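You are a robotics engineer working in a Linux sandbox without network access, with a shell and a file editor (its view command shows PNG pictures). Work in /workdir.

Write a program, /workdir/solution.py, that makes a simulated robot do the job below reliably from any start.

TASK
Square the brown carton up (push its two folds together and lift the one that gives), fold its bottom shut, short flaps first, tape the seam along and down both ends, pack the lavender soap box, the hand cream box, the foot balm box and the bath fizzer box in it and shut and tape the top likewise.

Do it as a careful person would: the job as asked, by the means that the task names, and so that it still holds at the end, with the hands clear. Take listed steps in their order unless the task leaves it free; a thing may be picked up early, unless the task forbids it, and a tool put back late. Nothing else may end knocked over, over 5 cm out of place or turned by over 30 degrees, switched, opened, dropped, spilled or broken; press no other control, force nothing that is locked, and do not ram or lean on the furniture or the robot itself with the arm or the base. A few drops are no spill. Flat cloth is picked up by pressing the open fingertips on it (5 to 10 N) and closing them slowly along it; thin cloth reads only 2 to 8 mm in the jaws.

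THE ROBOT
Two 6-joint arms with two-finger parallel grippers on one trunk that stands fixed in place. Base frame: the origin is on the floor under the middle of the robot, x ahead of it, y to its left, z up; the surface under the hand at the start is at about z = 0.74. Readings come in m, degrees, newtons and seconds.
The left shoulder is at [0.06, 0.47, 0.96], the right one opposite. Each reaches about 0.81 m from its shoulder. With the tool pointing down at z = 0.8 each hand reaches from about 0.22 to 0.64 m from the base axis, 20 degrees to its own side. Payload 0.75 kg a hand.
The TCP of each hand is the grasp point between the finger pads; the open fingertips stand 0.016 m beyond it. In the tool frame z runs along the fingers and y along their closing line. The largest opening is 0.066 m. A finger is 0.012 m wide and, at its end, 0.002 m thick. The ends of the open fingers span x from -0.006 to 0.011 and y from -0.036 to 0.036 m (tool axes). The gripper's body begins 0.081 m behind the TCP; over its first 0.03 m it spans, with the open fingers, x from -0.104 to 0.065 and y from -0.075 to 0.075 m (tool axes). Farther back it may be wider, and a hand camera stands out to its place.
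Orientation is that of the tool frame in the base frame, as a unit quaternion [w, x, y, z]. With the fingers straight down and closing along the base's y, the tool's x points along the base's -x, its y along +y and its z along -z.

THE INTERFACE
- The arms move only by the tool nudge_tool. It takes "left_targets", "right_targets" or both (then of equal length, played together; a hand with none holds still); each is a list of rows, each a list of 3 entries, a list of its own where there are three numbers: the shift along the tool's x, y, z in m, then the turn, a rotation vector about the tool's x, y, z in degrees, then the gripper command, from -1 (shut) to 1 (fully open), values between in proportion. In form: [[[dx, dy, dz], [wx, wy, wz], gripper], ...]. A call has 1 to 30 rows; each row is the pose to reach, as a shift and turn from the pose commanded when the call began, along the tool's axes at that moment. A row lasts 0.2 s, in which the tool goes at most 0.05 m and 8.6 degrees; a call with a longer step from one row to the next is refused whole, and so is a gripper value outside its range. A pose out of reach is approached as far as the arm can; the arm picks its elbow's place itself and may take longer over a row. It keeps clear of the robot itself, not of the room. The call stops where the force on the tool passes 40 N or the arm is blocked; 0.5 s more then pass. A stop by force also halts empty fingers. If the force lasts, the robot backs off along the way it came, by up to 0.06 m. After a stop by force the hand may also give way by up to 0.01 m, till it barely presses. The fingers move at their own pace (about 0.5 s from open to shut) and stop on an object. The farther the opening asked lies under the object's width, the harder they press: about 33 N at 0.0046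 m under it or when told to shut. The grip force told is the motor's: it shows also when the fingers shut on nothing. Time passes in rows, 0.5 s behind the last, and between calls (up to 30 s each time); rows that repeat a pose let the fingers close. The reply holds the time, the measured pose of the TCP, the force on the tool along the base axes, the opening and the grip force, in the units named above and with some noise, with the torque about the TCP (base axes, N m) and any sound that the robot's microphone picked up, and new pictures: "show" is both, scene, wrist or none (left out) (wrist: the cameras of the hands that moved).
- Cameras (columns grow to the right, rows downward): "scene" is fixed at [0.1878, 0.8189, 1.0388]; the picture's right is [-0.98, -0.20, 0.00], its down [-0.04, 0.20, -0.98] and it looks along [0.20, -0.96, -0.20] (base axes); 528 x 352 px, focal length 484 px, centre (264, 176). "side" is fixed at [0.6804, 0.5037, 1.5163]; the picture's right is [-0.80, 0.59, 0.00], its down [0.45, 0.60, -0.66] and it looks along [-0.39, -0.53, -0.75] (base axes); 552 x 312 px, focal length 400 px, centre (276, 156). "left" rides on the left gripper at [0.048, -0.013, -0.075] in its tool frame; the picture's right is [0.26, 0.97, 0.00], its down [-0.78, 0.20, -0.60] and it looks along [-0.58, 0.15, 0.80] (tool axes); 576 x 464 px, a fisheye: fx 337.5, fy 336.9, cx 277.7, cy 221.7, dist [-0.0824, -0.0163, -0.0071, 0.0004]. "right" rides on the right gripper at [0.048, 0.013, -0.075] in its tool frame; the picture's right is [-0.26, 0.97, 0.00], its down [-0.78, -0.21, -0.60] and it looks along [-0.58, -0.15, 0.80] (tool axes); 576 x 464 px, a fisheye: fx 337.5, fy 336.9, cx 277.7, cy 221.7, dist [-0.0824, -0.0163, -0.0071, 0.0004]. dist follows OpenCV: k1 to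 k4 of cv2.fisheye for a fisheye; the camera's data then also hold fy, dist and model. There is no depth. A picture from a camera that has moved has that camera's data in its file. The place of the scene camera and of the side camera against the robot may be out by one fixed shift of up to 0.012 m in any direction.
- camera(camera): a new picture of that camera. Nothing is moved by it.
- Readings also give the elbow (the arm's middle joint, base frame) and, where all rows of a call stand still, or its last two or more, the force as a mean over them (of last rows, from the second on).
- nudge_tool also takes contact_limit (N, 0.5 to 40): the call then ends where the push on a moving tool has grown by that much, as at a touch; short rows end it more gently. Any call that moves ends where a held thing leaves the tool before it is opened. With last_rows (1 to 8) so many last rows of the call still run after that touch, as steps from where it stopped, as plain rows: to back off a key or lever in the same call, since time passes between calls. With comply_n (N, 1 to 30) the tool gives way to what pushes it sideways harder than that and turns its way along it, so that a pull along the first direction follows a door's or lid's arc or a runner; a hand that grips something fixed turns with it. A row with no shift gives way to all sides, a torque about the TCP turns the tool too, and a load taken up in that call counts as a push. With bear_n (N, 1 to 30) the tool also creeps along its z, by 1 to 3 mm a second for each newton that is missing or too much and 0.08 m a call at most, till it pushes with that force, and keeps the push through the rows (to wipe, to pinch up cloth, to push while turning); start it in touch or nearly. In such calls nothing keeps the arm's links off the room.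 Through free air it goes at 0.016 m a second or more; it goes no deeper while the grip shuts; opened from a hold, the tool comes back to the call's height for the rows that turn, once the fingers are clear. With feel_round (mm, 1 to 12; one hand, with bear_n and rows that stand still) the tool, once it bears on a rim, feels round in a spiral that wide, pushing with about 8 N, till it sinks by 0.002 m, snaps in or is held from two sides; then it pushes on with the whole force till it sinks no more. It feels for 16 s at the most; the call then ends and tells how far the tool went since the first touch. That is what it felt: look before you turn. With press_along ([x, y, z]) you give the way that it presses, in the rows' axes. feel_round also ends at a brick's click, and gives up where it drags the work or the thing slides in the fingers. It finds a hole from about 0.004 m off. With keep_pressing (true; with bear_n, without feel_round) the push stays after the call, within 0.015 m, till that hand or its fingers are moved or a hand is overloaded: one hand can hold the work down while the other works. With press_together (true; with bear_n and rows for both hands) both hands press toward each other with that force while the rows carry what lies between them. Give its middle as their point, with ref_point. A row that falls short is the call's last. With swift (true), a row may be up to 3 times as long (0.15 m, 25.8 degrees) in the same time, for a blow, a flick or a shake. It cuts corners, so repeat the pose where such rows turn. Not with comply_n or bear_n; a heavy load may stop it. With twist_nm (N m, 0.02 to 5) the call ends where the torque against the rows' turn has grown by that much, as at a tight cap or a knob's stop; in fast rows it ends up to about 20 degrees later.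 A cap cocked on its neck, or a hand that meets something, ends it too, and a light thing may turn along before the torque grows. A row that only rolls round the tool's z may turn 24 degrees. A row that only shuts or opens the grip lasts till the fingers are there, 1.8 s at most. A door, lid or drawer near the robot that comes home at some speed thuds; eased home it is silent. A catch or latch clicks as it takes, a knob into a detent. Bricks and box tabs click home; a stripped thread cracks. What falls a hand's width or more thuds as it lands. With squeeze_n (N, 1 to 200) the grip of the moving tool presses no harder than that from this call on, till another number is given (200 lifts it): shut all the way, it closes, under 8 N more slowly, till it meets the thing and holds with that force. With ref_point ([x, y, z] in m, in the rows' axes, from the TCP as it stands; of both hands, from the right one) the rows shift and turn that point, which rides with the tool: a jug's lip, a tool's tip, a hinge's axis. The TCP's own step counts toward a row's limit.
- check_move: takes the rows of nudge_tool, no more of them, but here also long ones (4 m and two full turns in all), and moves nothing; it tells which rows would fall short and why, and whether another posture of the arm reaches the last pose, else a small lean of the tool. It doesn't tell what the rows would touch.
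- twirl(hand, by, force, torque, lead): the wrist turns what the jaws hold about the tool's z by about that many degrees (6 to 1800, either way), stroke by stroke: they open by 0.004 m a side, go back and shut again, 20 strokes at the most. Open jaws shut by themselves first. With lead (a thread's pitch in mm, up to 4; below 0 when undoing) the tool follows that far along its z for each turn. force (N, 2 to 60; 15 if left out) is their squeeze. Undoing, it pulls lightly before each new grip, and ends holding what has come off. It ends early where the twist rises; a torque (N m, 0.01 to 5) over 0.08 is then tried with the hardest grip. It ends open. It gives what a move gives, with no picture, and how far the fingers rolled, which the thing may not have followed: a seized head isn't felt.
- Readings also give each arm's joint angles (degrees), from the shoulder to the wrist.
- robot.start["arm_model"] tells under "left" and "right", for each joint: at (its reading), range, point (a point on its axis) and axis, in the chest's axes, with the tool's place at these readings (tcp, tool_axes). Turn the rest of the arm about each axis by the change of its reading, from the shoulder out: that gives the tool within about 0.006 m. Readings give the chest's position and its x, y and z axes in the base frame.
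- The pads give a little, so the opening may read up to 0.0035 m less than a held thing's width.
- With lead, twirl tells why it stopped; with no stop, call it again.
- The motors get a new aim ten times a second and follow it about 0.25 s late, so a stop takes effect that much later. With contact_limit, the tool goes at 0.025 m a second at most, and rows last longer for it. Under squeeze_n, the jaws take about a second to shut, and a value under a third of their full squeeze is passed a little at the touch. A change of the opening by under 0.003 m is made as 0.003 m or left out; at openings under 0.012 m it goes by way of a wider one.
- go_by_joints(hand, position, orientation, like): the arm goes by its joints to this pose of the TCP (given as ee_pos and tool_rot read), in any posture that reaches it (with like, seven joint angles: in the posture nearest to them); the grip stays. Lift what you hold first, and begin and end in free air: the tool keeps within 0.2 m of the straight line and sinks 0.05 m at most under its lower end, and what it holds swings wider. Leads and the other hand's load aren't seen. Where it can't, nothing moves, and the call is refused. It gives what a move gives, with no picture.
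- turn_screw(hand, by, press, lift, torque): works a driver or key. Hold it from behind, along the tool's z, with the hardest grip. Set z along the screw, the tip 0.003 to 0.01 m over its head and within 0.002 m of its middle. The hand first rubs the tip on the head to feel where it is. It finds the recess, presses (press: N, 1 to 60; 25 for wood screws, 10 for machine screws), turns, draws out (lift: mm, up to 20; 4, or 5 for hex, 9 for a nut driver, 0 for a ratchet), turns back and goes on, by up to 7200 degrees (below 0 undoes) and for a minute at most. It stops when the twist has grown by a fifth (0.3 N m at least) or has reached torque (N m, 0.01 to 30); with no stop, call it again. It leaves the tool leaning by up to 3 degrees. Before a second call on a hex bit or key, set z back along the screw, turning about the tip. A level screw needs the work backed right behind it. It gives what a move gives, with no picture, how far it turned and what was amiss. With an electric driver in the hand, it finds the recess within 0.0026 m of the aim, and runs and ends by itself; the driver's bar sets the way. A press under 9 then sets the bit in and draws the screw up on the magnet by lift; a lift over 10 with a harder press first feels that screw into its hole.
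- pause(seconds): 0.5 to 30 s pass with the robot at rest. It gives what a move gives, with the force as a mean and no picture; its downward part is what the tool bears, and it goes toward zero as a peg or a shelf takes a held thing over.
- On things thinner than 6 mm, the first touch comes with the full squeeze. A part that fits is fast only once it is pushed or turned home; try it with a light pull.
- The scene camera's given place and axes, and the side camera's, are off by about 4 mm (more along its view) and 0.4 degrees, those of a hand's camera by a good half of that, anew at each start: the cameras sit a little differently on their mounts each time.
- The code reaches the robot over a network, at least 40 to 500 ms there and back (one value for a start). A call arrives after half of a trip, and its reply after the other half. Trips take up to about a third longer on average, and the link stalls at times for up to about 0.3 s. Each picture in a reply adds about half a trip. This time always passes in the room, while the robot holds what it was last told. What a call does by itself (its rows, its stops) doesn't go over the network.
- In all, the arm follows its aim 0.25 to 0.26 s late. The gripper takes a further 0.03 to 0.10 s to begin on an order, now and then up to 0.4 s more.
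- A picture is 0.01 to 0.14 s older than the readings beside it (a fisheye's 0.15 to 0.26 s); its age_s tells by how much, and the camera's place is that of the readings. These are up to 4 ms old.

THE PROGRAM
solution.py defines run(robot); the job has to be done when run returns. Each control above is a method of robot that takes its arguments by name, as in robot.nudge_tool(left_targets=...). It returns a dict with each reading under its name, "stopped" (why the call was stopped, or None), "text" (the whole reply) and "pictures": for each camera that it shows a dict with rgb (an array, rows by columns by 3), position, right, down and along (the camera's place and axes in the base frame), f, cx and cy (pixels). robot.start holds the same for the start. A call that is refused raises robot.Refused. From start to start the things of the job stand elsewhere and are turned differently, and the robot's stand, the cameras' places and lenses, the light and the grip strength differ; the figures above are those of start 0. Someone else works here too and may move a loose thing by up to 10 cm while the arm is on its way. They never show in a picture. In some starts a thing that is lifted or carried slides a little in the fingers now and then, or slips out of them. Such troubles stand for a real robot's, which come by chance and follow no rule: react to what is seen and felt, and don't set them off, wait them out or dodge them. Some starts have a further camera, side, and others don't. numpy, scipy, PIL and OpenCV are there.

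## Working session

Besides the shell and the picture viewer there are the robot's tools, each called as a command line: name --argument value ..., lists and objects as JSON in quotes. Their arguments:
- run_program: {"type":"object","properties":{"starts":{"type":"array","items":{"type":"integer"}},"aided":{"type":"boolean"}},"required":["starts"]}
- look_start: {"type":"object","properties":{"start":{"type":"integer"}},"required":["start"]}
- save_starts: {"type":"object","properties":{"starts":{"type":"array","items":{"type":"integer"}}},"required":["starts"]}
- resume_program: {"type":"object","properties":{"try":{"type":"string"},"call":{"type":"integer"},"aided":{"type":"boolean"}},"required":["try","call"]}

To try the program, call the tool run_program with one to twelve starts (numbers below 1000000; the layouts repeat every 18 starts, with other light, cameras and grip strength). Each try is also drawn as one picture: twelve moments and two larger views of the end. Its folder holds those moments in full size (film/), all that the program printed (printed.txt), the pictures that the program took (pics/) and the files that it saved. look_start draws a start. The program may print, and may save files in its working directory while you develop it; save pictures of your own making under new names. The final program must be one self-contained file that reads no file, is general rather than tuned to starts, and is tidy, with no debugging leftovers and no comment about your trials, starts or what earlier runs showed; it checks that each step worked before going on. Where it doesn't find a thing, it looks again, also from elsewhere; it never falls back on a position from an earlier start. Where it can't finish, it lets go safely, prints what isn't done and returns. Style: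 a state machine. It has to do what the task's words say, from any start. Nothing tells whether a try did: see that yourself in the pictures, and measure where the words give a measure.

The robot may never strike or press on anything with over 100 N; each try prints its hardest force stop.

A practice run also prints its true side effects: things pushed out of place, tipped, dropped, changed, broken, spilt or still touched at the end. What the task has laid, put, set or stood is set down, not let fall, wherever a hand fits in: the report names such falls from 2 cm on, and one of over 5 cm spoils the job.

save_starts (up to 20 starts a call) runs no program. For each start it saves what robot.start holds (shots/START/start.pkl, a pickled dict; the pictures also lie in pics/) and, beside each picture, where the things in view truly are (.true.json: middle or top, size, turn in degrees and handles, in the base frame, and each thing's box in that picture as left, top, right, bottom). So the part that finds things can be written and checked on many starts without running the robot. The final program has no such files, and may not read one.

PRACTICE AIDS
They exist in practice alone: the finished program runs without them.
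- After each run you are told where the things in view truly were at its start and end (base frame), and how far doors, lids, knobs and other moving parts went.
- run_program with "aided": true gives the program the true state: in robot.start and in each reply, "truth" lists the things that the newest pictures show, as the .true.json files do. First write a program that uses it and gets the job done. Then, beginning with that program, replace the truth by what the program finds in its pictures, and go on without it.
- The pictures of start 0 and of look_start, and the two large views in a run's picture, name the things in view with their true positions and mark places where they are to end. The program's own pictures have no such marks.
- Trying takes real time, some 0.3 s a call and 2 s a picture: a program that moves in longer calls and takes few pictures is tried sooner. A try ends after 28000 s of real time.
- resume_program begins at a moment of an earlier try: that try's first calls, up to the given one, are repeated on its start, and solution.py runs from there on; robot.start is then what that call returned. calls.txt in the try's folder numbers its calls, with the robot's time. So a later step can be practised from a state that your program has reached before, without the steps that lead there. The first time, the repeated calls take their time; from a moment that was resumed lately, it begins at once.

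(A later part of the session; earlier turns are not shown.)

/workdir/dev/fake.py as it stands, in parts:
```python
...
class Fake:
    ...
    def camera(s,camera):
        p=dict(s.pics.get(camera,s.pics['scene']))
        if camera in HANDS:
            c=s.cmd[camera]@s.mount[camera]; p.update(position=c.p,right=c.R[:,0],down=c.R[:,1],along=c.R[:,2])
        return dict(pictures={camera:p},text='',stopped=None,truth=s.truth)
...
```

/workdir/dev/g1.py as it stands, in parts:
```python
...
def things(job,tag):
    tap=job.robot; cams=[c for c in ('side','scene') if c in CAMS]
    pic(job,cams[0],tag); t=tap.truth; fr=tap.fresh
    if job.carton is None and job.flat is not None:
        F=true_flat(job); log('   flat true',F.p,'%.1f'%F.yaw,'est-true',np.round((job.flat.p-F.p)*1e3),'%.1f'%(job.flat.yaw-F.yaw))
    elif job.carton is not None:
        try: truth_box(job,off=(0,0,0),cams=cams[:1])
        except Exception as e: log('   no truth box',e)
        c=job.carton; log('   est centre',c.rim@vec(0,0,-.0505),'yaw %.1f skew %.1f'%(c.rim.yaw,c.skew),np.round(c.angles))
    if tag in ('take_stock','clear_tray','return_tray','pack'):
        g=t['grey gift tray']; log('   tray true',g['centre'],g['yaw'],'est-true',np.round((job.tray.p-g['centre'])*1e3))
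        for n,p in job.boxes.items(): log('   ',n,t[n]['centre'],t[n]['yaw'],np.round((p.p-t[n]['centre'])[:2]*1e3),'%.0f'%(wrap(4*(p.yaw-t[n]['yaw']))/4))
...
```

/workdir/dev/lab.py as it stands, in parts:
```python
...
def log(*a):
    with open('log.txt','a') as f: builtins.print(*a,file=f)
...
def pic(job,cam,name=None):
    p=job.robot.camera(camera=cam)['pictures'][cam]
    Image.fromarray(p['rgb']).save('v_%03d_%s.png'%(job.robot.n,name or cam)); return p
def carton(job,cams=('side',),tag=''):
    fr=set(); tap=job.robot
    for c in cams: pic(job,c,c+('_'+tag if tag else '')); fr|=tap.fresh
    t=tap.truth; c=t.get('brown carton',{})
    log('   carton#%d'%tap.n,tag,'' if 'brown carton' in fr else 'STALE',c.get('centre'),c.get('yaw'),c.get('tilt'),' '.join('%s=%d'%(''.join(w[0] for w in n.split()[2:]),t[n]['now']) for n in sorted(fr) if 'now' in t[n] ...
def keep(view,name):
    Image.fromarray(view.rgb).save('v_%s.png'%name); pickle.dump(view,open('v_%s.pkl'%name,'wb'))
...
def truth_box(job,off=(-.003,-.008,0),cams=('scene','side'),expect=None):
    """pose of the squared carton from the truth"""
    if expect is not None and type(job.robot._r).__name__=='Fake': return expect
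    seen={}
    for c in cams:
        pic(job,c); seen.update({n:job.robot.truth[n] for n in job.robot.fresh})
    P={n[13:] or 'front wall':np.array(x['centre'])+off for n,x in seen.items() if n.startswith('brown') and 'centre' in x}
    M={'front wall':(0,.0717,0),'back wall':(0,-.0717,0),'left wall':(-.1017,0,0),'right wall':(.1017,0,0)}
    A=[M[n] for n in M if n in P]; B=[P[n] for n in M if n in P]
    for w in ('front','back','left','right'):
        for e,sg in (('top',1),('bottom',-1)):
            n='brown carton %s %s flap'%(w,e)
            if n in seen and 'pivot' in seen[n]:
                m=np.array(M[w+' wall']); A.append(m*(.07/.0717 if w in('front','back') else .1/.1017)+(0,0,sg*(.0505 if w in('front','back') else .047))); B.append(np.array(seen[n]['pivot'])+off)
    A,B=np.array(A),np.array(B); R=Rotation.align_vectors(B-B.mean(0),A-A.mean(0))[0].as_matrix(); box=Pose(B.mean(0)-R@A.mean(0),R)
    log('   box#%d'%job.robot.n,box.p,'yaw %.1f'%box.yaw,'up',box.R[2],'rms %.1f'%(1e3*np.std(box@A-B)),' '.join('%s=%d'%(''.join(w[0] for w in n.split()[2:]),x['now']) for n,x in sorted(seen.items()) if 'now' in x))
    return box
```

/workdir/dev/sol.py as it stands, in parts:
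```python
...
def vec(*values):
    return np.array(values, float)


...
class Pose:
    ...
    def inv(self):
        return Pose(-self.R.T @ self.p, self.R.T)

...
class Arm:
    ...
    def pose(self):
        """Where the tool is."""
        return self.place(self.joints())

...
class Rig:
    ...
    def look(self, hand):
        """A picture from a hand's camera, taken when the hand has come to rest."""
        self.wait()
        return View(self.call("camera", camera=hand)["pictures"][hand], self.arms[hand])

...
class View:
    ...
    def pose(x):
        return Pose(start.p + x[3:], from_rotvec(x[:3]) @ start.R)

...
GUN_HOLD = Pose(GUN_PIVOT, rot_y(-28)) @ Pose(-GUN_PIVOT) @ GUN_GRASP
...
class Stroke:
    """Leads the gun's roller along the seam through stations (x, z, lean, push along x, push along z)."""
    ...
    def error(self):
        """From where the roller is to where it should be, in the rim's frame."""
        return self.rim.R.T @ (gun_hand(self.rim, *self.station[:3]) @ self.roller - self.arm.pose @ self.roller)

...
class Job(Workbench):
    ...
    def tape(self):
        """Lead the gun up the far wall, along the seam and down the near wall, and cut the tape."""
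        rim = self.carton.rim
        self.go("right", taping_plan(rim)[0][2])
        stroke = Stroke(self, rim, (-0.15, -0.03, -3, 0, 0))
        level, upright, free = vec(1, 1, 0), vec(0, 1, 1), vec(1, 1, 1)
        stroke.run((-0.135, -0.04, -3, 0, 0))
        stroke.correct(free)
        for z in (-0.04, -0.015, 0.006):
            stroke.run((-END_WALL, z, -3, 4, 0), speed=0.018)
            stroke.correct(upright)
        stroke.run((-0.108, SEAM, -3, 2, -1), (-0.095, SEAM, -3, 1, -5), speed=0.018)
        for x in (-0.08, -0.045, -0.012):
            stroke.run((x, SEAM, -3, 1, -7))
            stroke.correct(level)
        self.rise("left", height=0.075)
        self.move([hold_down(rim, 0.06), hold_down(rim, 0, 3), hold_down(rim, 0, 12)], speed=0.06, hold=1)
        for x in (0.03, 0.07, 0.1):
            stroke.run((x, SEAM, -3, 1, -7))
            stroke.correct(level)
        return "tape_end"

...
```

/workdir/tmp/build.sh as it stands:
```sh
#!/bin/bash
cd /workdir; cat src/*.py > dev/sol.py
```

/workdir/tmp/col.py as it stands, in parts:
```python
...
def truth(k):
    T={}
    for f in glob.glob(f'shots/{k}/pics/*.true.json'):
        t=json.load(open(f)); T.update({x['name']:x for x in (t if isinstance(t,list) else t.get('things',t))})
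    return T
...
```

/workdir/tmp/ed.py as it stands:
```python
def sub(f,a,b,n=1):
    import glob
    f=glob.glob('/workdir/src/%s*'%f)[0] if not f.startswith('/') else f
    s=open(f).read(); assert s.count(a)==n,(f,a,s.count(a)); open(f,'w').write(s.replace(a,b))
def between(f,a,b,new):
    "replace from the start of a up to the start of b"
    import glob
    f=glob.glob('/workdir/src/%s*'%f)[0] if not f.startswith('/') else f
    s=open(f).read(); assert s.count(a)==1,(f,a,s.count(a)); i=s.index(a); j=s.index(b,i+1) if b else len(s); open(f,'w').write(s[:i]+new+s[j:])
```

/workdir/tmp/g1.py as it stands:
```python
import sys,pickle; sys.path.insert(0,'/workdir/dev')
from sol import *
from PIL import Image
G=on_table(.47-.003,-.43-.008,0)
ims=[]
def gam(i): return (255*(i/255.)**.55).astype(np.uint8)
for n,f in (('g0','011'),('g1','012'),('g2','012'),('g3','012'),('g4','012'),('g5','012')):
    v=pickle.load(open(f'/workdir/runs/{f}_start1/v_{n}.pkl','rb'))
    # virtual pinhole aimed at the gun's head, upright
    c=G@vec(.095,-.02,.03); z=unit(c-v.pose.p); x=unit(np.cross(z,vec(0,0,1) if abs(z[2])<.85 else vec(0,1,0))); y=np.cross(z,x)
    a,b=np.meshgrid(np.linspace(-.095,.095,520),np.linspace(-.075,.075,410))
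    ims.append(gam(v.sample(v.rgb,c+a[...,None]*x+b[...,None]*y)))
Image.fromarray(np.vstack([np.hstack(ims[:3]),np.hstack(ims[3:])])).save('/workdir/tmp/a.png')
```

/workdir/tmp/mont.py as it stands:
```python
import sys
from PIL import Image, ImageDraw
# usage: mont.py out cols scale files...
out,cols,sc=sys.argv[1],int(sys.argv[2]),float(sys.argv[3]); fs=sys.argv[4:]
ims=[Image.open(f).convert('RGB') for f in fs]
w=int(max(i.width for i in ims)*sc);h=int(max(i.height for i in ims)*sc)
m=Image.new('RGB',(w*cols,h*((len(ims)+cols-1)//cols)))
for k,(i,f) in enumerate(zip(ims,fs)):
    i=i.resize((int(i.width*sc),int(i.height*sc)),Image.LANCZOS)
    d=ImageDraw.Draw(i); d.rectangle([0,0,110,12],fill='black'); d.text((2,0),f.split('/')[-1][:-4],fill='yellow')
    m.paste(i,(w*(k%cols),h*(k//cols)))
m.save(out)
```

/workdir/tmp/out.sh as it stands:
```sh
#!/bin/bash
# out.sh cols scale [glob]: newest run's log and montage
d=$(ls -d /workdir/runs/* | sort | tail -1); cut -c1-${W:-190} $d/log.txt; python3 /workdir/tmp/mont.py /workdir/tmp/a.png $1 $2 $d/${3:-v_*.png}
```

run_program --starts '[1]' --aided true

```text
start 1: the program ran to its end; ended at 331 s after 145 calls; force stops 0; side effects: none; picture: runs/055_start1/film.png
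truly, at the start (base frame, m): brown carton middle [0.446, -0.038, 0.742], turned -105.0 degrees; lavender soap box middle [0.355, 0.338, 0.759], turned -62.0 degrees; brown carton inside top [0.403, -0.027, 0.813], turned -105.0 degrees; hand cream box middle [0.432, 0.373, 0.761], turned -62.0 degrees; foot balm box middle [0.416, 0.214, 0.758], turned -62.0 degrees; bath fizzer box middle [0.494, 0.247, 0.769], turned -62.0 degrees; brown carton left bottom flap middle [0.374, 0.012, 0.748], turned to 0.0 degrees (shut 90.0, open 0.0); brown carton front bottom flap middle [0.362, -0.016, 0.742], turned to 0.0 degrees (shut 90.0, open 0.0); brown carton left wall middle [0.454, -0.009, 0.748], turned to 2.0 degrees (shut 90.0, open 0.0); brown carton back bottom flap middle [0.327, -0.152, 0.751], turned to 0.0 degrees (shut 90.0, open 0.0); brown carton back wall middle [0.41, -0.174, 0.751], turned to 178.0 degrees (shut 90.0, open 0.0); brown carton right bottom flap middle [0.323, -0.182, 0.744], turned to -0.0 degrees (shut 90.0, open 0.0); brown carton left top flap middle [0.533, -0.03, 0.748], turned to 0.0 degrees (shut 90.0, open 0.0); brown carton front top flap middle [0.529, -0.06, 0.742], turned to 0.0 degrees (shut 90.0, open 0.0); brown carton right wall middle [0.402, -0.203, 0.744], turned to 2.0 degrees (shut 90.0, open 0.0); brown carton back top flap middle [0.494, -0.196, 0.751], turned to 0.0 degrees (shut 90.0, open 0.0)
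truly, at the end (base frame, m): brown carton middle [0.446, -0.038, 0.742], turned -105.0 degrees; lavender soap box middle [0.354, 0.38, 0.759], turned -62.0 degrees; brown carton inside top [0.403, -0.027, 0.813], turned -105.0 degrees; hand cream box middle [0.432, 0.416, 0.761], turned -62.0 degrees; foot balm box middle [0.416, 0.257, 0.758], turned -62.0 degrees; bath fizzer box middle [0.494, 0.29, 0.769], turned -62.0 degrees; grey gift tray middle [0.422, 0.34, 0.746], turned -62.0 degrees; tape gun middle [0.47, -0.43, 0.769], turned 0.0 degrees; brown carton right wall middle [0.402, -0.203, 0.744], turned to 2.0 degrees (shut 90.0, open 0.0); brown carton right bottom flap middle [0.323, -0.182, 0.744], turned to -0.0 degrees (shut 90.0, open 0.0); brown carton back wall middle [0.41, -0.174, 0.751], turned to 178.0 degrees (shut 90.0, open 0.0); brown carton back bottom flap middle [0.327, -0.152, 0.751], turned to 0.0 degrees (shut 90.0, open 0.0); brown carton back top flap middle [0.494, -0.196, 0.751], turned to 0.0 degrees (shut 90.0, open 0.0)
truly, parts that move: brown carton left bottom flap turns from 90 (shut) to 0 (open) degrees: 0 at the start, 0 to 0 on the way, 0 at the end; brown carton front bottom flap turns from 90 (shut) to 0 (open) degrees: 0 at the start, 0 to 0 on the way, 0 at the end; brown carton left wall turns from 90 (shut) to 0 (open) degrees: 2 at the start, 2 to 2 on the way, 2 at the end; brown carton back bottom flap turns from 90 (shut) to 0 (open) degrees: 0 at the start, 0 to 0 on the way, 0 at the end; brown carton back wall turns from 90 (shut) to 0 (open) degrees: 178 at the start, 178 to 178 on the way, 178 at the end; brown carton right bottom flap turns from 90 (shut) to 0 (open) degrees: -0 at the start, -0 to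 -0 on the way, -0 at the end; brown carton left top flap turns from 90 (shut) to 0 (open) degrees: 0 at the start, 0 to 0 on the way, 0 at the end; brown carton front top flap turns from 90 (shut) to 0 (open) degrees: 0 at the start, 0 to 0 on the way, 0 at the end
```

```bash
cd /workdir && W=200 tmp/out.sh 3 0.7
```

```text
>> survey
   cpu 1.5
SNAP calibrate call 16 t 19.5
>> calibrate
   cpu 5.3
   flat true [ 0.446 -0.039  0.74 ] -105.0 est-true [  3. -10.   0.] -0.9
SNAP take_stock call 91 t 200.3
>> take stock
   cpu 7.8
   flat true [ 0.446 -0.039  0.74 ] -105.0 est-true [  3. -10.   0.] -0.9
   tray true [0.422, 0.297, 0.746] -62.0 est-true [ 1. -6. -6.]
    hand cream box [0.432, 0.373, 0.761] -62.0 [ 1. -8.] 0
    lavender soap box [0.355, 0.338, 0.759] -62.0 [ 1. -7.] -1
    foot balm box [0.416, 0.214, 0.758] -62.0 [-0. -7.] 0
    bath fizzer box [0.494, 0.247, 0.769] -62.0 [-1. -7.] -1
SNAP clear_tray call 93 t 210.0
>> clear tray
   cpu 3.2
   flat true [ 0.446 -0.039  0.74 ] -105.0 est-true [  3. -10.   0.] -0.9
   tray true [0.422, 0.34, 0.746] -62.0 est-true [ 1. -7. -6.]
    hand cream box [0.432, 0.416, 0.761] -62.0 [ 1. -7.] 0
    lavender soap box [0.354, 0.38, 0.759] -62.0 [ 2. -6.] 0
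    foot balm box [0.416, 0.257, 0.758] -62.0 [-1. -6.] -1
    bath fizzer box [0.494, 0.29, 0.769] -62.0 [-1. -6.] 0
SNAP align_flat call 112 t 245.8
>> align flat
   cpu 2.8
   flat true [ 0.446 -0.039  0.74 ] -105.0 est-true [  3. -10.   0.] -0.9
SNAP sight_flat call 114 t 250.6
>> sight flat
   cpu 4.1
   flat true [ 0.446 -0.039  0.74 ] -105.0 est-true [-2. -9.  0.] -0.4
SNAP open_flat call 145 t 331.2
```

View /workdir/tmp/a.png

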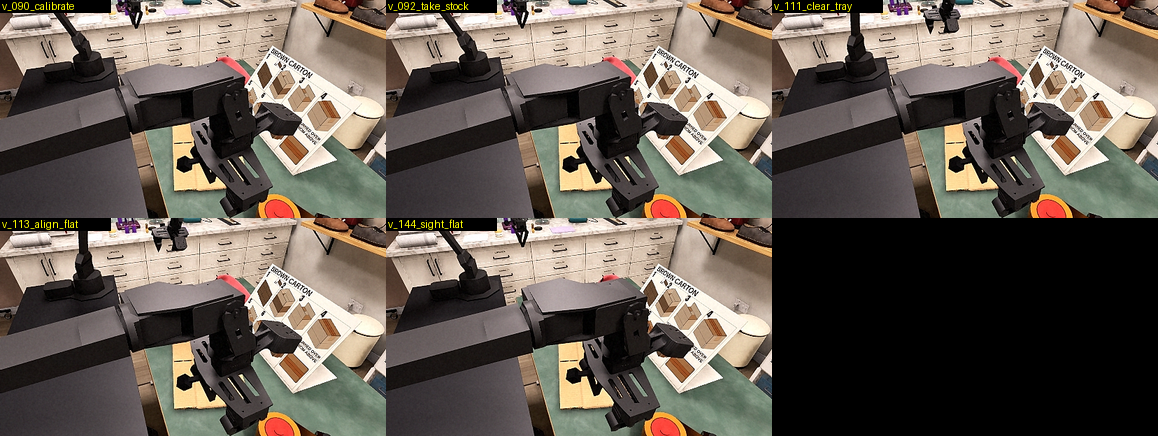

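```bash
cd /workdir && cat > dev/cfg.py <<'EOF'
VERBOSE=True
UNTIL=['fetch_gun']
EOF
python3 - <<'EOF'
import re
s=open('/workdir/dev/g1.py').read()
s=s.replace("pic(job,cams[0],tag); t=tap.truth; fr=tap.fresh","pic(job,'scene',tag); t=tap.truth; fr=tap.fresh")
s=s.replace("truth_box(job,off=(0,0,0),cams=cams[:1])","truth_box(job,off=(0,0,0),cams=cams)")
open('/workdir/dev/g1.py','w').write(s)
s=open('/workdir/dev/lab.py').read()
s=s.replace("        pic(job,c); seen.update","        job.robot.camera(camera=c); seen.update")
open('/workdir/dev/lab.py','w').write(s)
EOF
```

```text
(no output)
```

resume_program --try "055_start1" --call 145 --aided true

```text
start 1: the program ran to its end; ended at 589 s after 130 calls; force stops 0; side effects: care carton back bottom is still touched; care carton front bottom is still touched; picture: runs/056_start1/film.png
truly, at the start (base frame, m): brown carton middle [0.446, -0.038, 0.742], turned -105.0 degrees; lavender soap box middle [0.355, 0.338, 0.759], turned -62.0 degrees; brown carton inside top [0.403, -0.027, 0.813], turned -105.0 degrees; hand cream box middle [0.432, 0.373, 0.761], turned -62.0 degrees; foot balm box middle [0.416, 0.214, 0.758], turned -62.0 degrees; bath fizzer box middle [0.494, 0.247, 0.769], turned -62.0 degrees; brown carton left bottom flap middle [0.374, 0.012, 0.748], turned to 0.0 degrees (shut 90.0, open 0.0); brown carton front bottom flap middle [0.362, -0.016, 0.742], turned to 0.0 degrees (shut 90.0, open 0.0); brown carton left wall middle [0.454, -0.009, 0.748], turned to 2.0 degrees (shut 90.0, open 0.0); brown carton back bottom flap middle [0.327, -0.152, 0.751], turned to 0.0 degrees (shut 90.0, open 0.0); brown carton back wall middle [0.41, -0.174, 0.751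], turned to 178.0 degrees (shut 90.0, open 0.0); brown carton right bottom flap middle [0.323, -0.182, 0.744], turned to -0.0 degrees (shut 90.0, open 0.0); brown carton left top flap middle [0.533, -0.03, 0.748], turned to 0.0 degrees (shut 90.0, open 0.0); brown carton front top flap middle [0.529, -0.06, 0.742], turned to 0.0 degrees (shut 90.0, open 0.0); brown carton right wall middle [0.402, -0.203, 0.744], turned to 2.0 degrees (shut 90.0, open 0.0); brown carton back top flap middle [0.494, -0.196, 0.751], turned to 0.0 degrees (shut 90.0, open 0.0)
truly, at the end (base frame, m): brown carton middle [0.361, -0.171, 0.861], turned -17.0 degrees; lavender soap box middle [0.354, 0.38, 0.759], turned -62.0 degrees; brown carton inside top [0.382, -0.102, 0.906], turned -17.0 degrees; hand cream box middle [0.432, 0.416, 0.761], turned -62.0 degrees; foot balm box middle [0.416, 0.257, 0.758], turned -62.0 degrees; bath fizzer box middle [0.494, 0.29, 0.769], turned -62.0 degrees; brown carton left bottom flap middle [0.319, -0.084, 0.899], turned to 105.6 degrees (shut 90.0, open 0.0); brown carton back bottom flap middle [0.396, -0.068, 0.912], turned to 90.7 degrees (shut 90.0, open 0.0); brown carton front bottom flap middle [0.371, -0.137, 0.911], turned to 91.0 degrees (shut 90.0, open 0.0); brown carton left wall middle [0.286, -0.073, 0.861], turned to 88.5 degrees (shut 90.0, open 0.0); brown carton back wall middle [0.406, -0.034, 0.861], turned to 91.5 degrees (shut 90.0, open 0.0); brown carton right bottom flap middle [0.448, -0.121, 0.903], turned to 99.1 degrees (shut 90.0, open 0.0); brown carton left top flap middle [0.286, -0.073, 0.779], turned to -0.0 degrees (shut 90.0, open 0.0); brown carton right wall middle [0.481, -0.132, 0.861], turned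 to 88.5 degrees (shut 90.0, open 0.0); brown carton back top flap middle [0.406, -0.035, 0.775], turned to 0.6 degrees (shut 90.0, open 0.0); brown carton front top flap middle [0.361, -0.17, 0.775], turned to 1.0 degrees (shut 90.0, open 0.0)
truly, parts that move: brown carton left bottom flap turns from 90 (shut) to 0 (open) degrees: 0 at the start, 0 to 167.4 on the way, 105.6 at the end; brown carton front bottom flap turns from 90 (shut) to 0 (open) degrees: 0 at the start, -1.8 to 91 on the way, 91 at the end; brown carton left wall turns from 90 (shut) to 0 (open) degrees: 2 at the start, 2 to 135 on the way, 88.5 at the end; brown carton back bottom flap turns from 90 (shut) to 0 (open) degrees: 0 at the start, -7.1 to 90.7 on the way, 90.7 at the end; brown carton back wall turns from 90 (shut) to 0 (open) degrees: 178 at the start, 45 to 178 on the way, 91.5 at the end; brown carton right bottom flap turns from 90 (shut) to 0 (open) degrees: -0 at the start, -0 to 165.9 on the way, 99.1 at the end; brown carton left top flap turns from 90 (shut) to 0 (open) degrees: 0 at the start, 0 to 0 on the way, -0 at the end; brown carton front top flap turns from 90 (shut) to 0 (open) degrees: 0 at the start, -0.5 to 2 on the way, 1 at the end
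```

```bash
cd /workdir && W=200 tmp/out.sh 4 0.6 '[vf]_*.png'
```

```text
resumed open_flat 145
>> open flat
   fit#167 [ 0.403 -0.043  0.814] yaw -106.1 skew 47.9 [11.  4.  5. -4.] share 0.77 n 332 moved [11.  3.]
   cpu 1.1
   box#170 [ 0.437 -0.11   0.782] yaw -104.6 up [-0.201 -0.98  -0.003] rms 18.5 bbf=0 btf=0 bw=142 lbf=0 ltf=0 lw=37 rbf=0 rtf=0 rw=37
   est centre [ 0.451 -0.057  0.814] yaw -106.1 skew 47.9 [11.  4.  5. -4.]
SNAP straighten call 171 t 382.7
>> straighten
   fit#189 [ 0.423 -0.055  0.814] yaw -105.6 skew -1.2 [ 1. -0.  4.  2.] share 0.74 n 289 moved [6. 2.]
   cpu 1.0
   box#192 [ 0.474 -0.057  0.814] yaw -104.6 up [ 0.003 -1.     0.001] rms 0.9 bbf=0 btf=0 bw=89 fbf=0 ftf=1 lbf=0 ltf=0 lw=90 rbf=0 rtf=0 rw=90
   est centre [ 0.472 -0.067  0.814] yaw -105.6 skew 0.0 [ 1. -0.  4.  2.]
SNAP stand_up call 193 t 428.3
>> stand up
   fit#198 [ 0.421 -0.053  0.814] yaw -107.3 skew -2.0 [-0. -3.  5.  2.] share 0.77 n 74 moved [-2.  0.]
   fit#211 [ 0.381 -0.095  0.911] yaw -71.3 skew 0.4 [ 5. -6. -2.  2.] share 0.65 n 388 moved [1. 5.]
   cpu 1.6
   box#214 [ 0.381 -0.092  0.861] yaw -70.6 up [ 0.  0. -1.] rms 1.1 bbf=0 bw=91 fbf=0 lbf=0 ltf=0 lw=88 rbf=0 rtf=0 rw=88
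   est centre [ 0.381 -0.095  0.861] yaw -71.3 skew 0.4 [ 5. -6. -2.  2.]
SNAP fold_short_flaps call 215 t 469.3
>> fold short flaps
   cpu 0.3
   box#234 [ 0.378 -0.081  0.861] yaw -75.2 up [-0.002  0.003 -1.   ] rms 1.6 bbf=0 bw=92 fbf=0 ftf=0 lbf=109 ltf=0 lw=87 rbf=109 rtf=0 rw=87
   est centre [ 0.381 -0.095  0.861] yaw 108.7 skew 0.0 [-2. 90.  5. 90.]
SNAP fold_long_flaps call 235 t 509.9
>> fold long flaps
   fit#243 [ 0.376 -0.093  0.911] yaw 103.6 skew 0.7 [-4. 90.  2. 90.] share 0.67 n 303 moved [-5.  2.]
   fit#248 [ 0.378 -0.091  0.911] yaw 105.2 skew 3.1 [ 0. 90.  4. 90.] share 0.89 n 91 moved [1. 2.]
   fit#260 [ 0.389 -0.111  0.911] yaw 164.3 skew 2.1 [ 0. 90. -0. 90.] share 0.71 n 300 moved [ 4. -1.]
   cpu 2.6
   box#274 [ 0.383 -0.103  0.861] yaw -17.4 up [-0.003  0.    -1.   ] rms 1.1 bbf=90 btf=0 bw=91 fbf=91 ftf=1 lbf=105 ltf=0 lw=88 rbf=99 rw=88
   est centre [ 0.389 -0.111  0.861] yaw 164.3 skew 2.1 [90. 90. 90. 90.]
SNAP fetch_gun call 275 t 589.2
```

View /workdir/tmp/a.png

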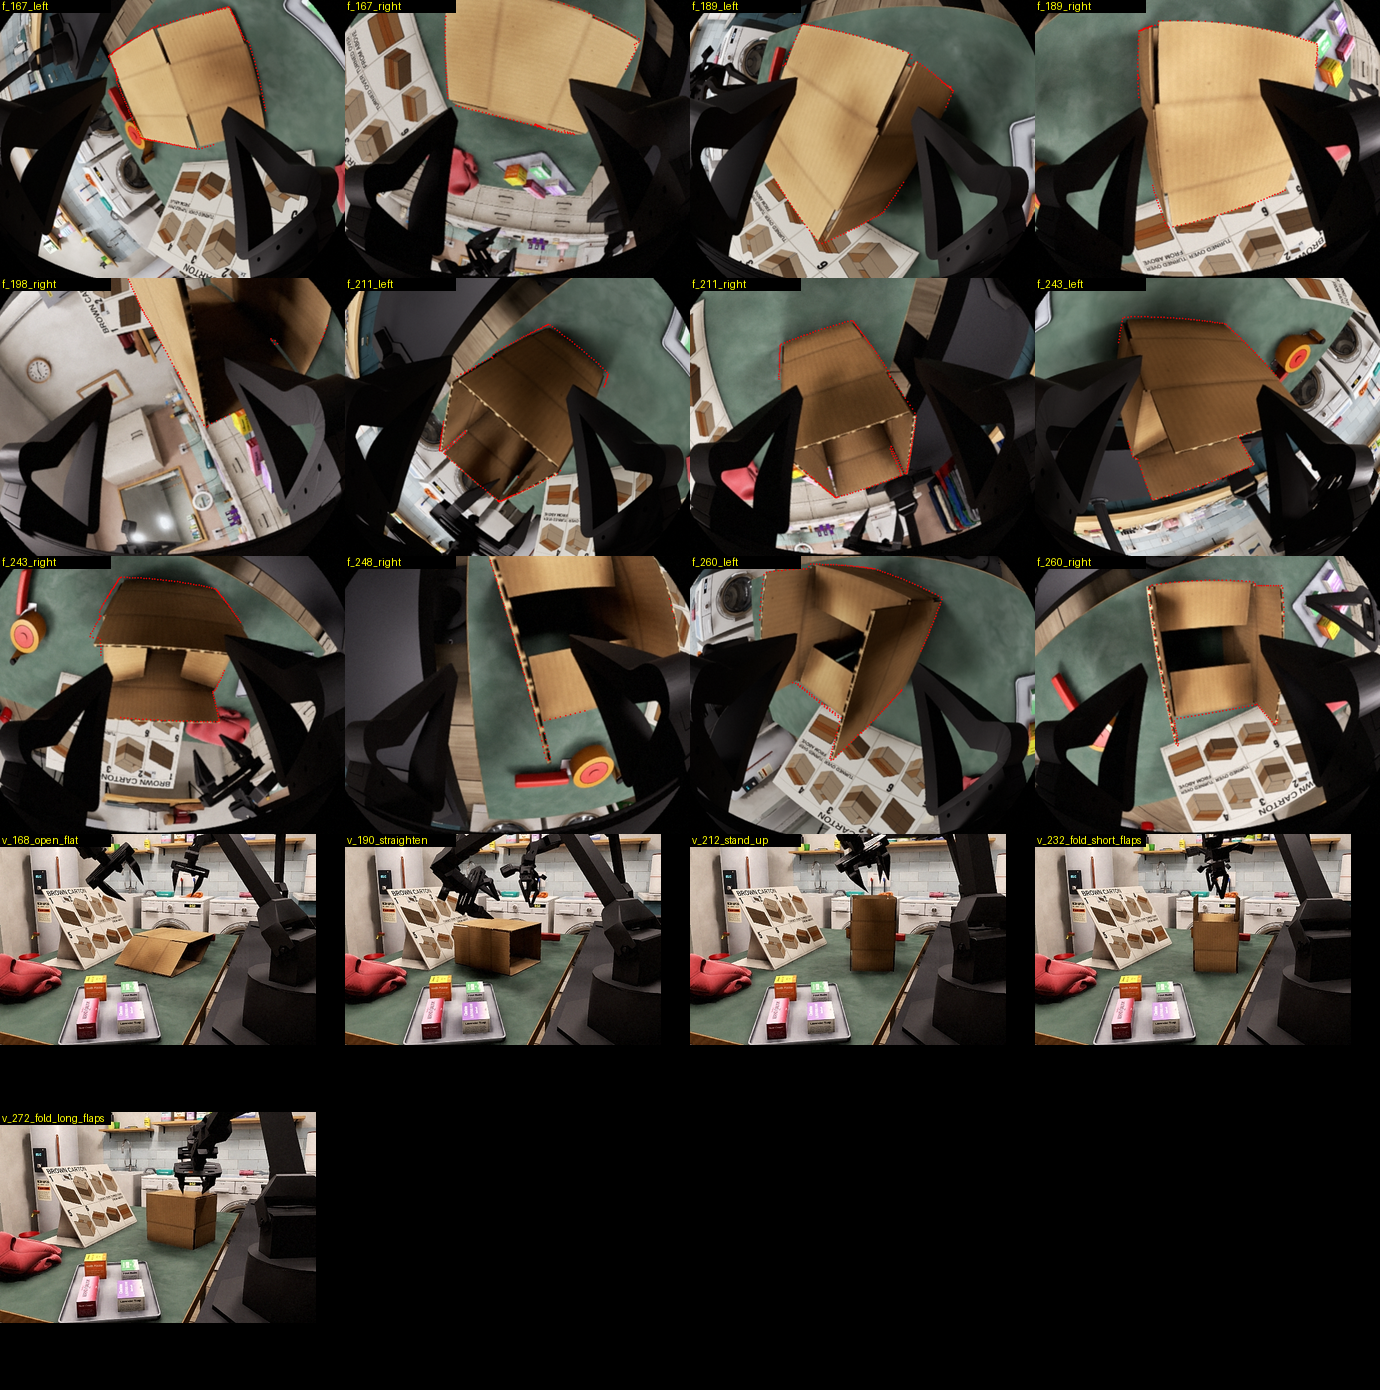

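```bash
cd /workdir; cat dev/e36.py dev/e22.py; ls dev; cat dev/gunlab.py | head -60
```

```text
from lab import *
from e21 import look_at
TIP=vec(-.002,0,.016)
def run(robot):
    s,label=begin(robot); U=s.U; l,r=s.left,s.right; r.load=GUN_LOAD
    G=lambda *a:gun_hand(U,*a)
    s.go('right',[G(-.15,-.03,-3),G(-.116,-.04,-3),G(-.1,.016,-3)]); t=Stroke(s,U,(-.15,-.03,-3,0,0))
    def S(tag,p=True):
        log('#%d'%s.robot.n,tag,'err',np.round(1e3*t.error()),'extra',np.round(t.extra,1),'w %.1f'%(1e3*r.width),np.round(t.q))
        if p: carton(s,('scene',),tag)
    X,Z,A=vec(1,1,0),vec(0,1,1),vec(1,1,1)
    t.run((-.135,-.04,-3,0,0)); t.correct(A); S('near',0)
    t.run((-END_WALL,-.04,-3,4,0),speed=.02); t.correct(Z); S('touch')
    t.run((-END_WALL,-.015,-3,4,0),speed=.018); t.correct(Z); S('wall',0)
    t.run((-END_WALL,.006,-3,4,0),speed=.018); t.correct(Z); S('edge')
    t.run((-.108,SEAM,-3,2,-1),(-.095,SEAM,-3,1,-5),(-.08,SEAM,-3,1,-7),speed=.018); t.correct(X); S('over')
    for x in (-.045,-.012): t.run((x,SEAM,-3,1,-7)); t.correct(X); S('top',x>-.02)
    t.extra[0]=0; t.run((-.012,SEAM,-3,0,-7))
    L=lambda z,f=0:l.pushing(placed(TIP,aim(U.yaw+90,48,0),U@vec(0,-.057,.0045+z)),vec(0,0,-f),TIP)
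    s.move(left=[l.pose,l.pose.shifted(0,0,.06)],speed=.06); S('lifted'); s.move(left=[L(.05),L(0,3),L(0,14)],speed=.06,hold=1); st(s); S('reheld'); keep(s.look('left'),'lgun')
    for x in (.03,.07,.1): t.run((x,SEAM,-3,1,-7)); t.correct(X); S('top',x>.09)
    snap(s,'end')
    t.run((.108,SEAM,-3,1,-3),(.135,SEAM-.003,-3,0,0)); t.extra[0]=0; t.run((.135,.005,50,0,0),(.133,-.014,72,0,0)); t.correct(A); S('leaned'); keep(s.look('left'),'lgun2')
    t.run((END_WALL,-.014,72,-5,0),speed=.015); S('in'); t.run((END_WALL,-.004,72,-5,0),speed=.015); t.correct(Z); S('pressed')
    t.run((END_WALL,-.02,72,-5,0),speed=.015); t.correct(Z); S('mid',0)
    t.run((END_WALL,-.036,72,-5,0),speed=.015); t.correct(Z); S('down')
    for psi in (60,50,40,30):
        t.run((END_WALL,-.036,psi,-4,0)); log(psi)
        if 'snap' in t.heard: break
    t.run((.14,-.036,psi,0,0)); S('off'); t.run((.14,.05,psi,0,0),speed=.06); t.run((.05,.07,-5,0,0),(-.05,.08,-5,0,0),speed=.06)
    Tg=s.G@GUN_GRASP; s.go('right',[Tg.shifted(0,0,.14),Tg]); s.move(right=Tg,speed=.05,hold=1); s.grip('right',OPEN,3); r.load=np.zeros((0,3)); s.move(right=Tg.shifted(0,0,.1))
    s.move(left=[l.pose,l.pose.shifted(0,.02,.1)]); truth_box(s,expect=U); snap(s,'done')
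    for k,e in enumerate((U@vec(.2,-.08,.08),U@vec(0,-.08,.2))): look_at(s,'left',e,U@vec(.1*(k==0),0,0)); keep(s.look('left'),'tape%d'%k)
    s.go('left',PARKED['left']); look_at(s,'right',U@vec(-.19,.1,.07),U@vec(-.1,0,0)); keep(s.look('right'),'tape2')
from gunlab import *
from e21 import look_at
def run(robot):
    s,label=begin(robot); U=Pose((.365,-.047-.003,.9115),rot_z(-178.9)); t=Taper(s,U); t.start(.1,.0155,-8,0,-4)
    t.run((.105,.0155,-52,0,-3)); t.S('leaned')
    t.run((.122,.012,-58,0,-3),(.124,-.005,-62,-2,-1),(.118,-.025,-65,-3,0)); t.S('over')
    t.run((.1155,-.06,-65,-4,-1)); t.S('down',('scene','side')); snap(s,'down')
    t.run((.1155,-.06,-45,-4,0)); t.S('45')
    t.run((.122,-.06,-28,-4,0)); t.S('28')
    t.run((.128,-.06,-10,-4,0)); t.S('10')
    t.run((.17,-.06,-10,0,0)); t.S('away',('scene','side'))
cfg.py
dry.py
e1.py
e10.py
e11.py
e12.py
e13.py
e14.py
e15.py
e16.py
e17.py
e18.py
e19.py
e2.py
e20.py
e21.py
e22.py
e23.py
e24.py
e25.py
e26.py
e27.py
e28.py
e29.py
e3.py
e30.py
e31.py
e32.py
e33.py
e34.py
e35.py
e36.py
e4.py
e5.py
e6.py
e7.py
e8.py
e9.py
f1.py
f2.py
fake.py
g1.py
gunlab.py
kin.py
lab.py
pnp.py
rig.py
sol.py
sol_old.py
vis.py
from lab import *
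from e7 import gun_at, ROLLER
class Taper:
    def __init__(t,s,U): t.s=s; t.U=U; t.r=s.right; t.hold=s.hold; t.tip=s.hold.inv()@ROLLER; t.com=s.hold.inv()@vec(.02,0,.029); t.last=None; t.q=None
    def gun(t,x,z,psi): return gun_at(t.U@vec(x,0,z),t.U.yaw,psi)@t.hold
    def loaded(t,q,fx,fz):
        r=t.r; p=r.place(q); out=q.copy()
        for f,pt in ((vec(0,0,3.5),t.com),(t.U.R@vec(fx,0,fz),t.tip)):
            out=out+np.array([r.place(q+e)@pt-p@pt for e in .01*np.eye(6)])/np.radians(.01)@f/JOINT_STIFFNESS
        return out
    def start(t,*w): t.last=np.array(w,float); t.q=t.r.solve(t.gun(*w[:3]),t.r.q)
    def run(t,*ways,speed=.025,turn=12,hold=1,**k):
        r=t.r; track=[]
        for w in ways:
            w=np.array(w,float); d=np.abs(w-t.last); n=int(np.ceil(max(np.hypot(*d[:2])/speed/.2,d[2]/turn/.2,1)))
            for i in range(n):
                u=t.last+(w-t.last)*(i+1)/n; want=t.gun(*u[:3]); q0=t.q
                def res(q):
                    p=r.place(q); return np.r_[(p@t.tip-want@t.tip)/.0003,to_rotvec(want.R.T@p.R)/3,(q-q0)/vec(30,30,30,2.5,30,30)]
                t.q=least_squares(res,q0).x; track.append((t.loaded(t.q,*u[3:]),r.opening))
            t.last=w
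        return t.s.play({'right':track+track[-1:]*hold},**k)
    def S(t,tag,cams=('scene',)):
        s=t.s; st(s,tag); g=t.U.inv()@t.r.pose@t.hold.inv(); log('     roller',1e3*(g@ROLLER),'psi %.0f'%np.degrees(np.arctan2(g.R[0,0],-g.R[2,0])),'axis',g.R[:,2],np.round(t.q)); carton(s,cams,tag)
```

```bash
cd /workdir/tmp && python3 - <<'EOF'
from ed import *
sub('80_job','''        stroke = Stroke(self, rim, (-0.15, -0.03, -3, 0, 0))''','''        stroke = self.stroke = Stroke(self, rim, (-0.15, -0.03, -3, 0, 0))''')
EOF
cd ..; bash tmp/build.sh
cat > dev/cfg.py <<'EOF'
from lab import *
VERBOSE=True
UNTIL=['tape_end']
def gun_truth(J):
    t=J.robot.truth.get('tape gun'); 
    if 'tape gun' in J.robot.fresh:
        g=J.right.pose@GUN_HOLD.inv(); log('     gun est-true (rim axes)',np.round(1e3*J.carton.rim.R.T@(g@vec(0,0,.029)-t['centre'])),{k:v for k,v in t.items() if k in('yaw','tilt')})
def hook(J,G):
    def after(r,t,*a,**k):
        log('#%d'%J.robot.n,np.round(t.station*(1e3,1e3,1,1,1)),'err',np.round(1e3*t.error()),'extra',np.round(t.extra,1),'w %.1f'%(1e3*t.arm.width),np.round(t.q),'F',np.round(t.rim.R.T@t.arm.force))
        pic(J,'scene'); gun_truth(J)
        if t.station[0]in(-.135,-.045,.1): keep(J.look('right'),'r%d'%J.robot.n); keep(J.look('left'),'l%d'%J.robot.n)
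    G['wrap_method'](Stroke,'correct',after)
    def lifted(r,*a): keep(J.look('right'),'lifted'); pic(J,'side'); gun_truth(J)
    G['wrap_method'](Job,'fetch_gun',lifted)
EOF
```

```text
(no output)
```

resume_program --try "056_start1" --call 275 --aided true

```text
start 1: the program ran to its end; ended at 694 s after 71 calls; force stops 0; side effects: care carton back bottom is still touched; care gun is still touched; picture: runs/057_start1/film.png
truly, at the start (base frame, m): brown carton middle [0.446, -0.038, 0.742], turned -105.0 degrees; lavender soap box middle [0.355, 0.338, 0.759], turned -62.0 degrees; brown carton inside top [0.403, -0.027, 0.813], turned -105.0 degrees; hand cream box middle [0.432, 0.373, 0.761], turned -62.0 degrees; foot balm box middle [0.416, 0.214, 0.758], turned -62.0 degrees; bath fizzer box middle [0.494, 0.247, 0.769], turned -62.0 degrees; brown carton left bottom flap middle [0.374, 0.012, 0.748], turned to 0.0 degrees (shut 90.0, open 0.0); brown carton front bottom flap middle [0.362, -0.016, 0.742], turned to 0.0 degrees (shut 90.0, open 0.0); brown carton left wall middle [0.454, -0.009, 0.748], turned to 2.0 degrees (shut 90.0, open 0.0); brown carton back bottom flap middle [0.327, -0.152, 0.751], turned to 0.0 degrees (shut 90.0, open 0.0); brown carton back wall middle [0.41, -0.174, 0.751], turned to 178.0 degrees (shut 90.0, open 0.0); brown carton right bottom flap middle [0.323, -0.182, 0.744], turned to -0.0 degrees (shut 90.0, open 0.0); brown carton left top flap middle [0.533, -0.03, 0.748], turned to 0.0 degrees (shut 90.0, open 0.0); brown carton front top flap middle [0.529, -0.06, 0.742], turned to 0.0 degrees (shut 90.0, open 0.0); brown carton right wall middle [0.402, -0.203, 0.744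], turned to 2.0 degrees (shut 90.0, open 0.0); brown carton back top flap middle [0.494, -0.196, 0.751], turned to 0.0 degrees (shut 90.0, open 0.0)
truly, at the end (base frame, m): brown carton middle [0.361, -0.17, 0.861], turned -17.0 degrees; lavender soap box middle [0.354, 0.38, 0.759], turned -62.0 degrees; brown carton inside top [0.382, -0.102, 0.906], turned -17.0 degrees; hand cream box middle [0.432, 0.416, 0.761], turned -62.0 degrees; foot balm box middle [0.416, 0.257, 0.758], turned -62.0 degrees; bath fizzer box middle [0.494, 0.29, 0.769], turned -62.0 degrees; brown carton back bottom flap middle [0.395, -0.068, 0.911], turned to 91.1 degrees (shut 90.0, open 0.0); brown carton back wall middle [0.406, -0.034, 0.861], turned to 91.2 degrees (shut 90.0, open 0.0); tape gun middle [0.342, -0.095, 1.056], turned -178.0 degrees; brown carton right bottom flap middle [0.448, -0.121, 0.899], turned to 105.0 degrees (shut 90.0, open 0.0); brown carton left bottom flap middle [0.319, -0.083, 0.9], turned to 103.2 degrees (shut 90.0, open 0.0); brown carton front bottom flap middle [0.371, -0.136, 0.911], turned to 91.0 degrees (shut 90.0, open 0.0); brown carton left wall middle [0.286, -0.072, 0.861], turned to 88.8 degrees (shut 90.0, open 0.0); brown carton back top flap middle [0.406, -0.034, 0.775], turned to 0.9 degrees (shut 90.0, open 0.0); brown carton left top flap middle [0.286, -0.072, 0.779], turned to -0.0 degrees (shut 90.0, open 0.0); brown carton front top flap middle [0.361, -0.17, 0.775], turned to 0.5 degrees (shut 90.0, open 0.0)
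truly, parts that move: brown carton left bottom flap turns from 90 (shut) to 0 (open) degrees: 0 at the start, 0 to 167.4 on the way, 103.2 at the end; brown carton front bottom flap turns from 90 (shut) to 0 (open) degrees: 0 at the start, -1.8 to 91.1 on the way, 91 at the end; brown carton left wall turns from 90 (shut) to 0 (open) degrees: 2 at the start, 2 to 135 on the way, 88.8 at the end; brown carton back bottom flap turns from 90 (shut) to 0 (open) degrees: 0 at the start, -7.1 to 91.2 on the way, 91.1 at the end; brown carton back wall turns from 90 (shut) to 0 (open) degrees: 178 at the start, 45 to 178 on the way, 91.2 at the end; brown carton right bottom flap turns from 90 (shut) to 0 (open) degrees: -0 at the start, -0 to 165.9 on the way, 105 at the end; brown carton left top flap turns from 90 (shut) to 0 (open) degrees: 0 at the start, 0 to 0 on the way, -0 at the end; brown carton front top flap turns from 90 (shut) to 0 (open) degrees: 0 at the start, -0.5 to 2 on the way, 0.5 at the end
```

```bash
cd /workdir && W=200 tmp/out.sh 4 0.65 'v_*.png'
```

```text
resumed fetch_gun 275
>> fetch gun
     gun est-true (rim axes) [-0.  7.  7.] {'yaw': -1.0, 'tilt': 37}
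   cpu 0.6
SNAP tape call 295 t 620.5
>> tape
#297 [-135.  -40.   -3.    0.    0.] err [-2. -4.  1.] extra [0. 0. 0.] w 21.8 [ 17.  30.  66.  60.  60. 104.] F [-10.  -6.  -4.]
     gun est-true (rim axes) [-3. 17.  2.] {'yaw': 111.0, 'tilt': 97}
#303 [-115.  -40.   -3.    4.    0.] err [-4. -4.  1.] extra [0. 0. 0.] w 21.8 [ 19.  26.  72.  62.  57. 102.] F [-11.  -5.  -3.]
     gun est-true (rim axes) [-2. 17.  3.] {'yaw': 99.0, 'tilt': 97}
#306 [-115.  -15.   -3.    4.    0.] err [-7. -2.  1.] extra [ 0.  -0.5  0.9] w 22.0 [ 18.  25.  70.  61.  59. 105.] F [-4. -1. -7.]
     gun est-true (rim axes) [-1. 17.  1.] {'yaw': 91.0, 'tilt': 98}
#310 [-115.    6.   -3.    4.    0.] err [-11.  -2.  -2.] extra [ 0.   1.2 -0.8] w 22.0 [ 18.  25.  66.  59.  61. 109.] F [-4. -0. -3.]
     gun est-true (rim axes) [-2. 17.  2.] {'yaw': 96.0, 'tilt': 98}
#314 [-80.  16.  -3.   1.  -7.] err [ 4. -3. 14.] extra [-0.5 -7.  -0.8] w 23.5 [ 21.  19.  73.  58.  58. 110.] F [-5. -2. -8.]
     gun est-true (rim axes) [ 6. 15. -0.] {'yaw': 11.0, 'tilt': 93}
   ! 316 heard: rip
#320 [-45.  16.  -3.   1.  -7.] err [ 5. -2.  2.] extra [ 5.2 -4.9 -0.8] w 26.4 [ 24.  13.  82.  59.  55. 109.] F [-10.  -3.  -0.]
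     gun est-true (rim axes) [14. 14. -3.] {'yaw': -5.0, 'tilt': 90}
   ! 327 heard: rip
   ! 328 heard: snap, rip
#330 [-12.  16.  -3.   1.  -7.] err [-1.  0. -5.] extra [-3.9 -8.  -0.8] w 21.8 [ 27.   8.  88.  59.  51. 109.] F [ 3.  4. -4.]
     gun est-true (rim axes) [-5.  5. 10.] {'yaw': -172.0, 'tilt': 88}
   ! 334 heard: rip, rip
#335 [30. 16. -3.  1. -7.] err [ 2. -0. -5.] extra [-2.5 -6.1 -0.8] w 21.8 [ 31.   3.  96.  59.  46. 110.] F [-2. -2.  2.]
     gun est-true (rim axes) [-5.  5. 10.] {'yaw': -176.0, 'tilt': 88}
   ! 337 heard: rip, rip
#337 [70. 16. -3.  1. -7.] err [ 2. -0. -5.] extra [-2.5 -6.1 -0.8] w 21.8 [ 36.  -2. 102.  59.  42. 111.] F [-4. -5.  2.]
     gun est-true (rim axes) [-5.  5. 10.] {'yaw': 180.0, 'tilt': 89}
   ! 339 heard: rip
#340 [100.  16.  -3.   1.  -7.] err [-3. -2. -2.] extra [-1.9 -6.2 -0.8] w 21.8 [ 40.  -6. 106.  58.  38. 114.] F [-1. -2. -2.]
     gun est-true (rim axes) [-5.  5. 10.] {'yaw': -178.0, 'tilt': 88}
   cpu 3.2
SNAP tape_end call 346 t 694.0
```

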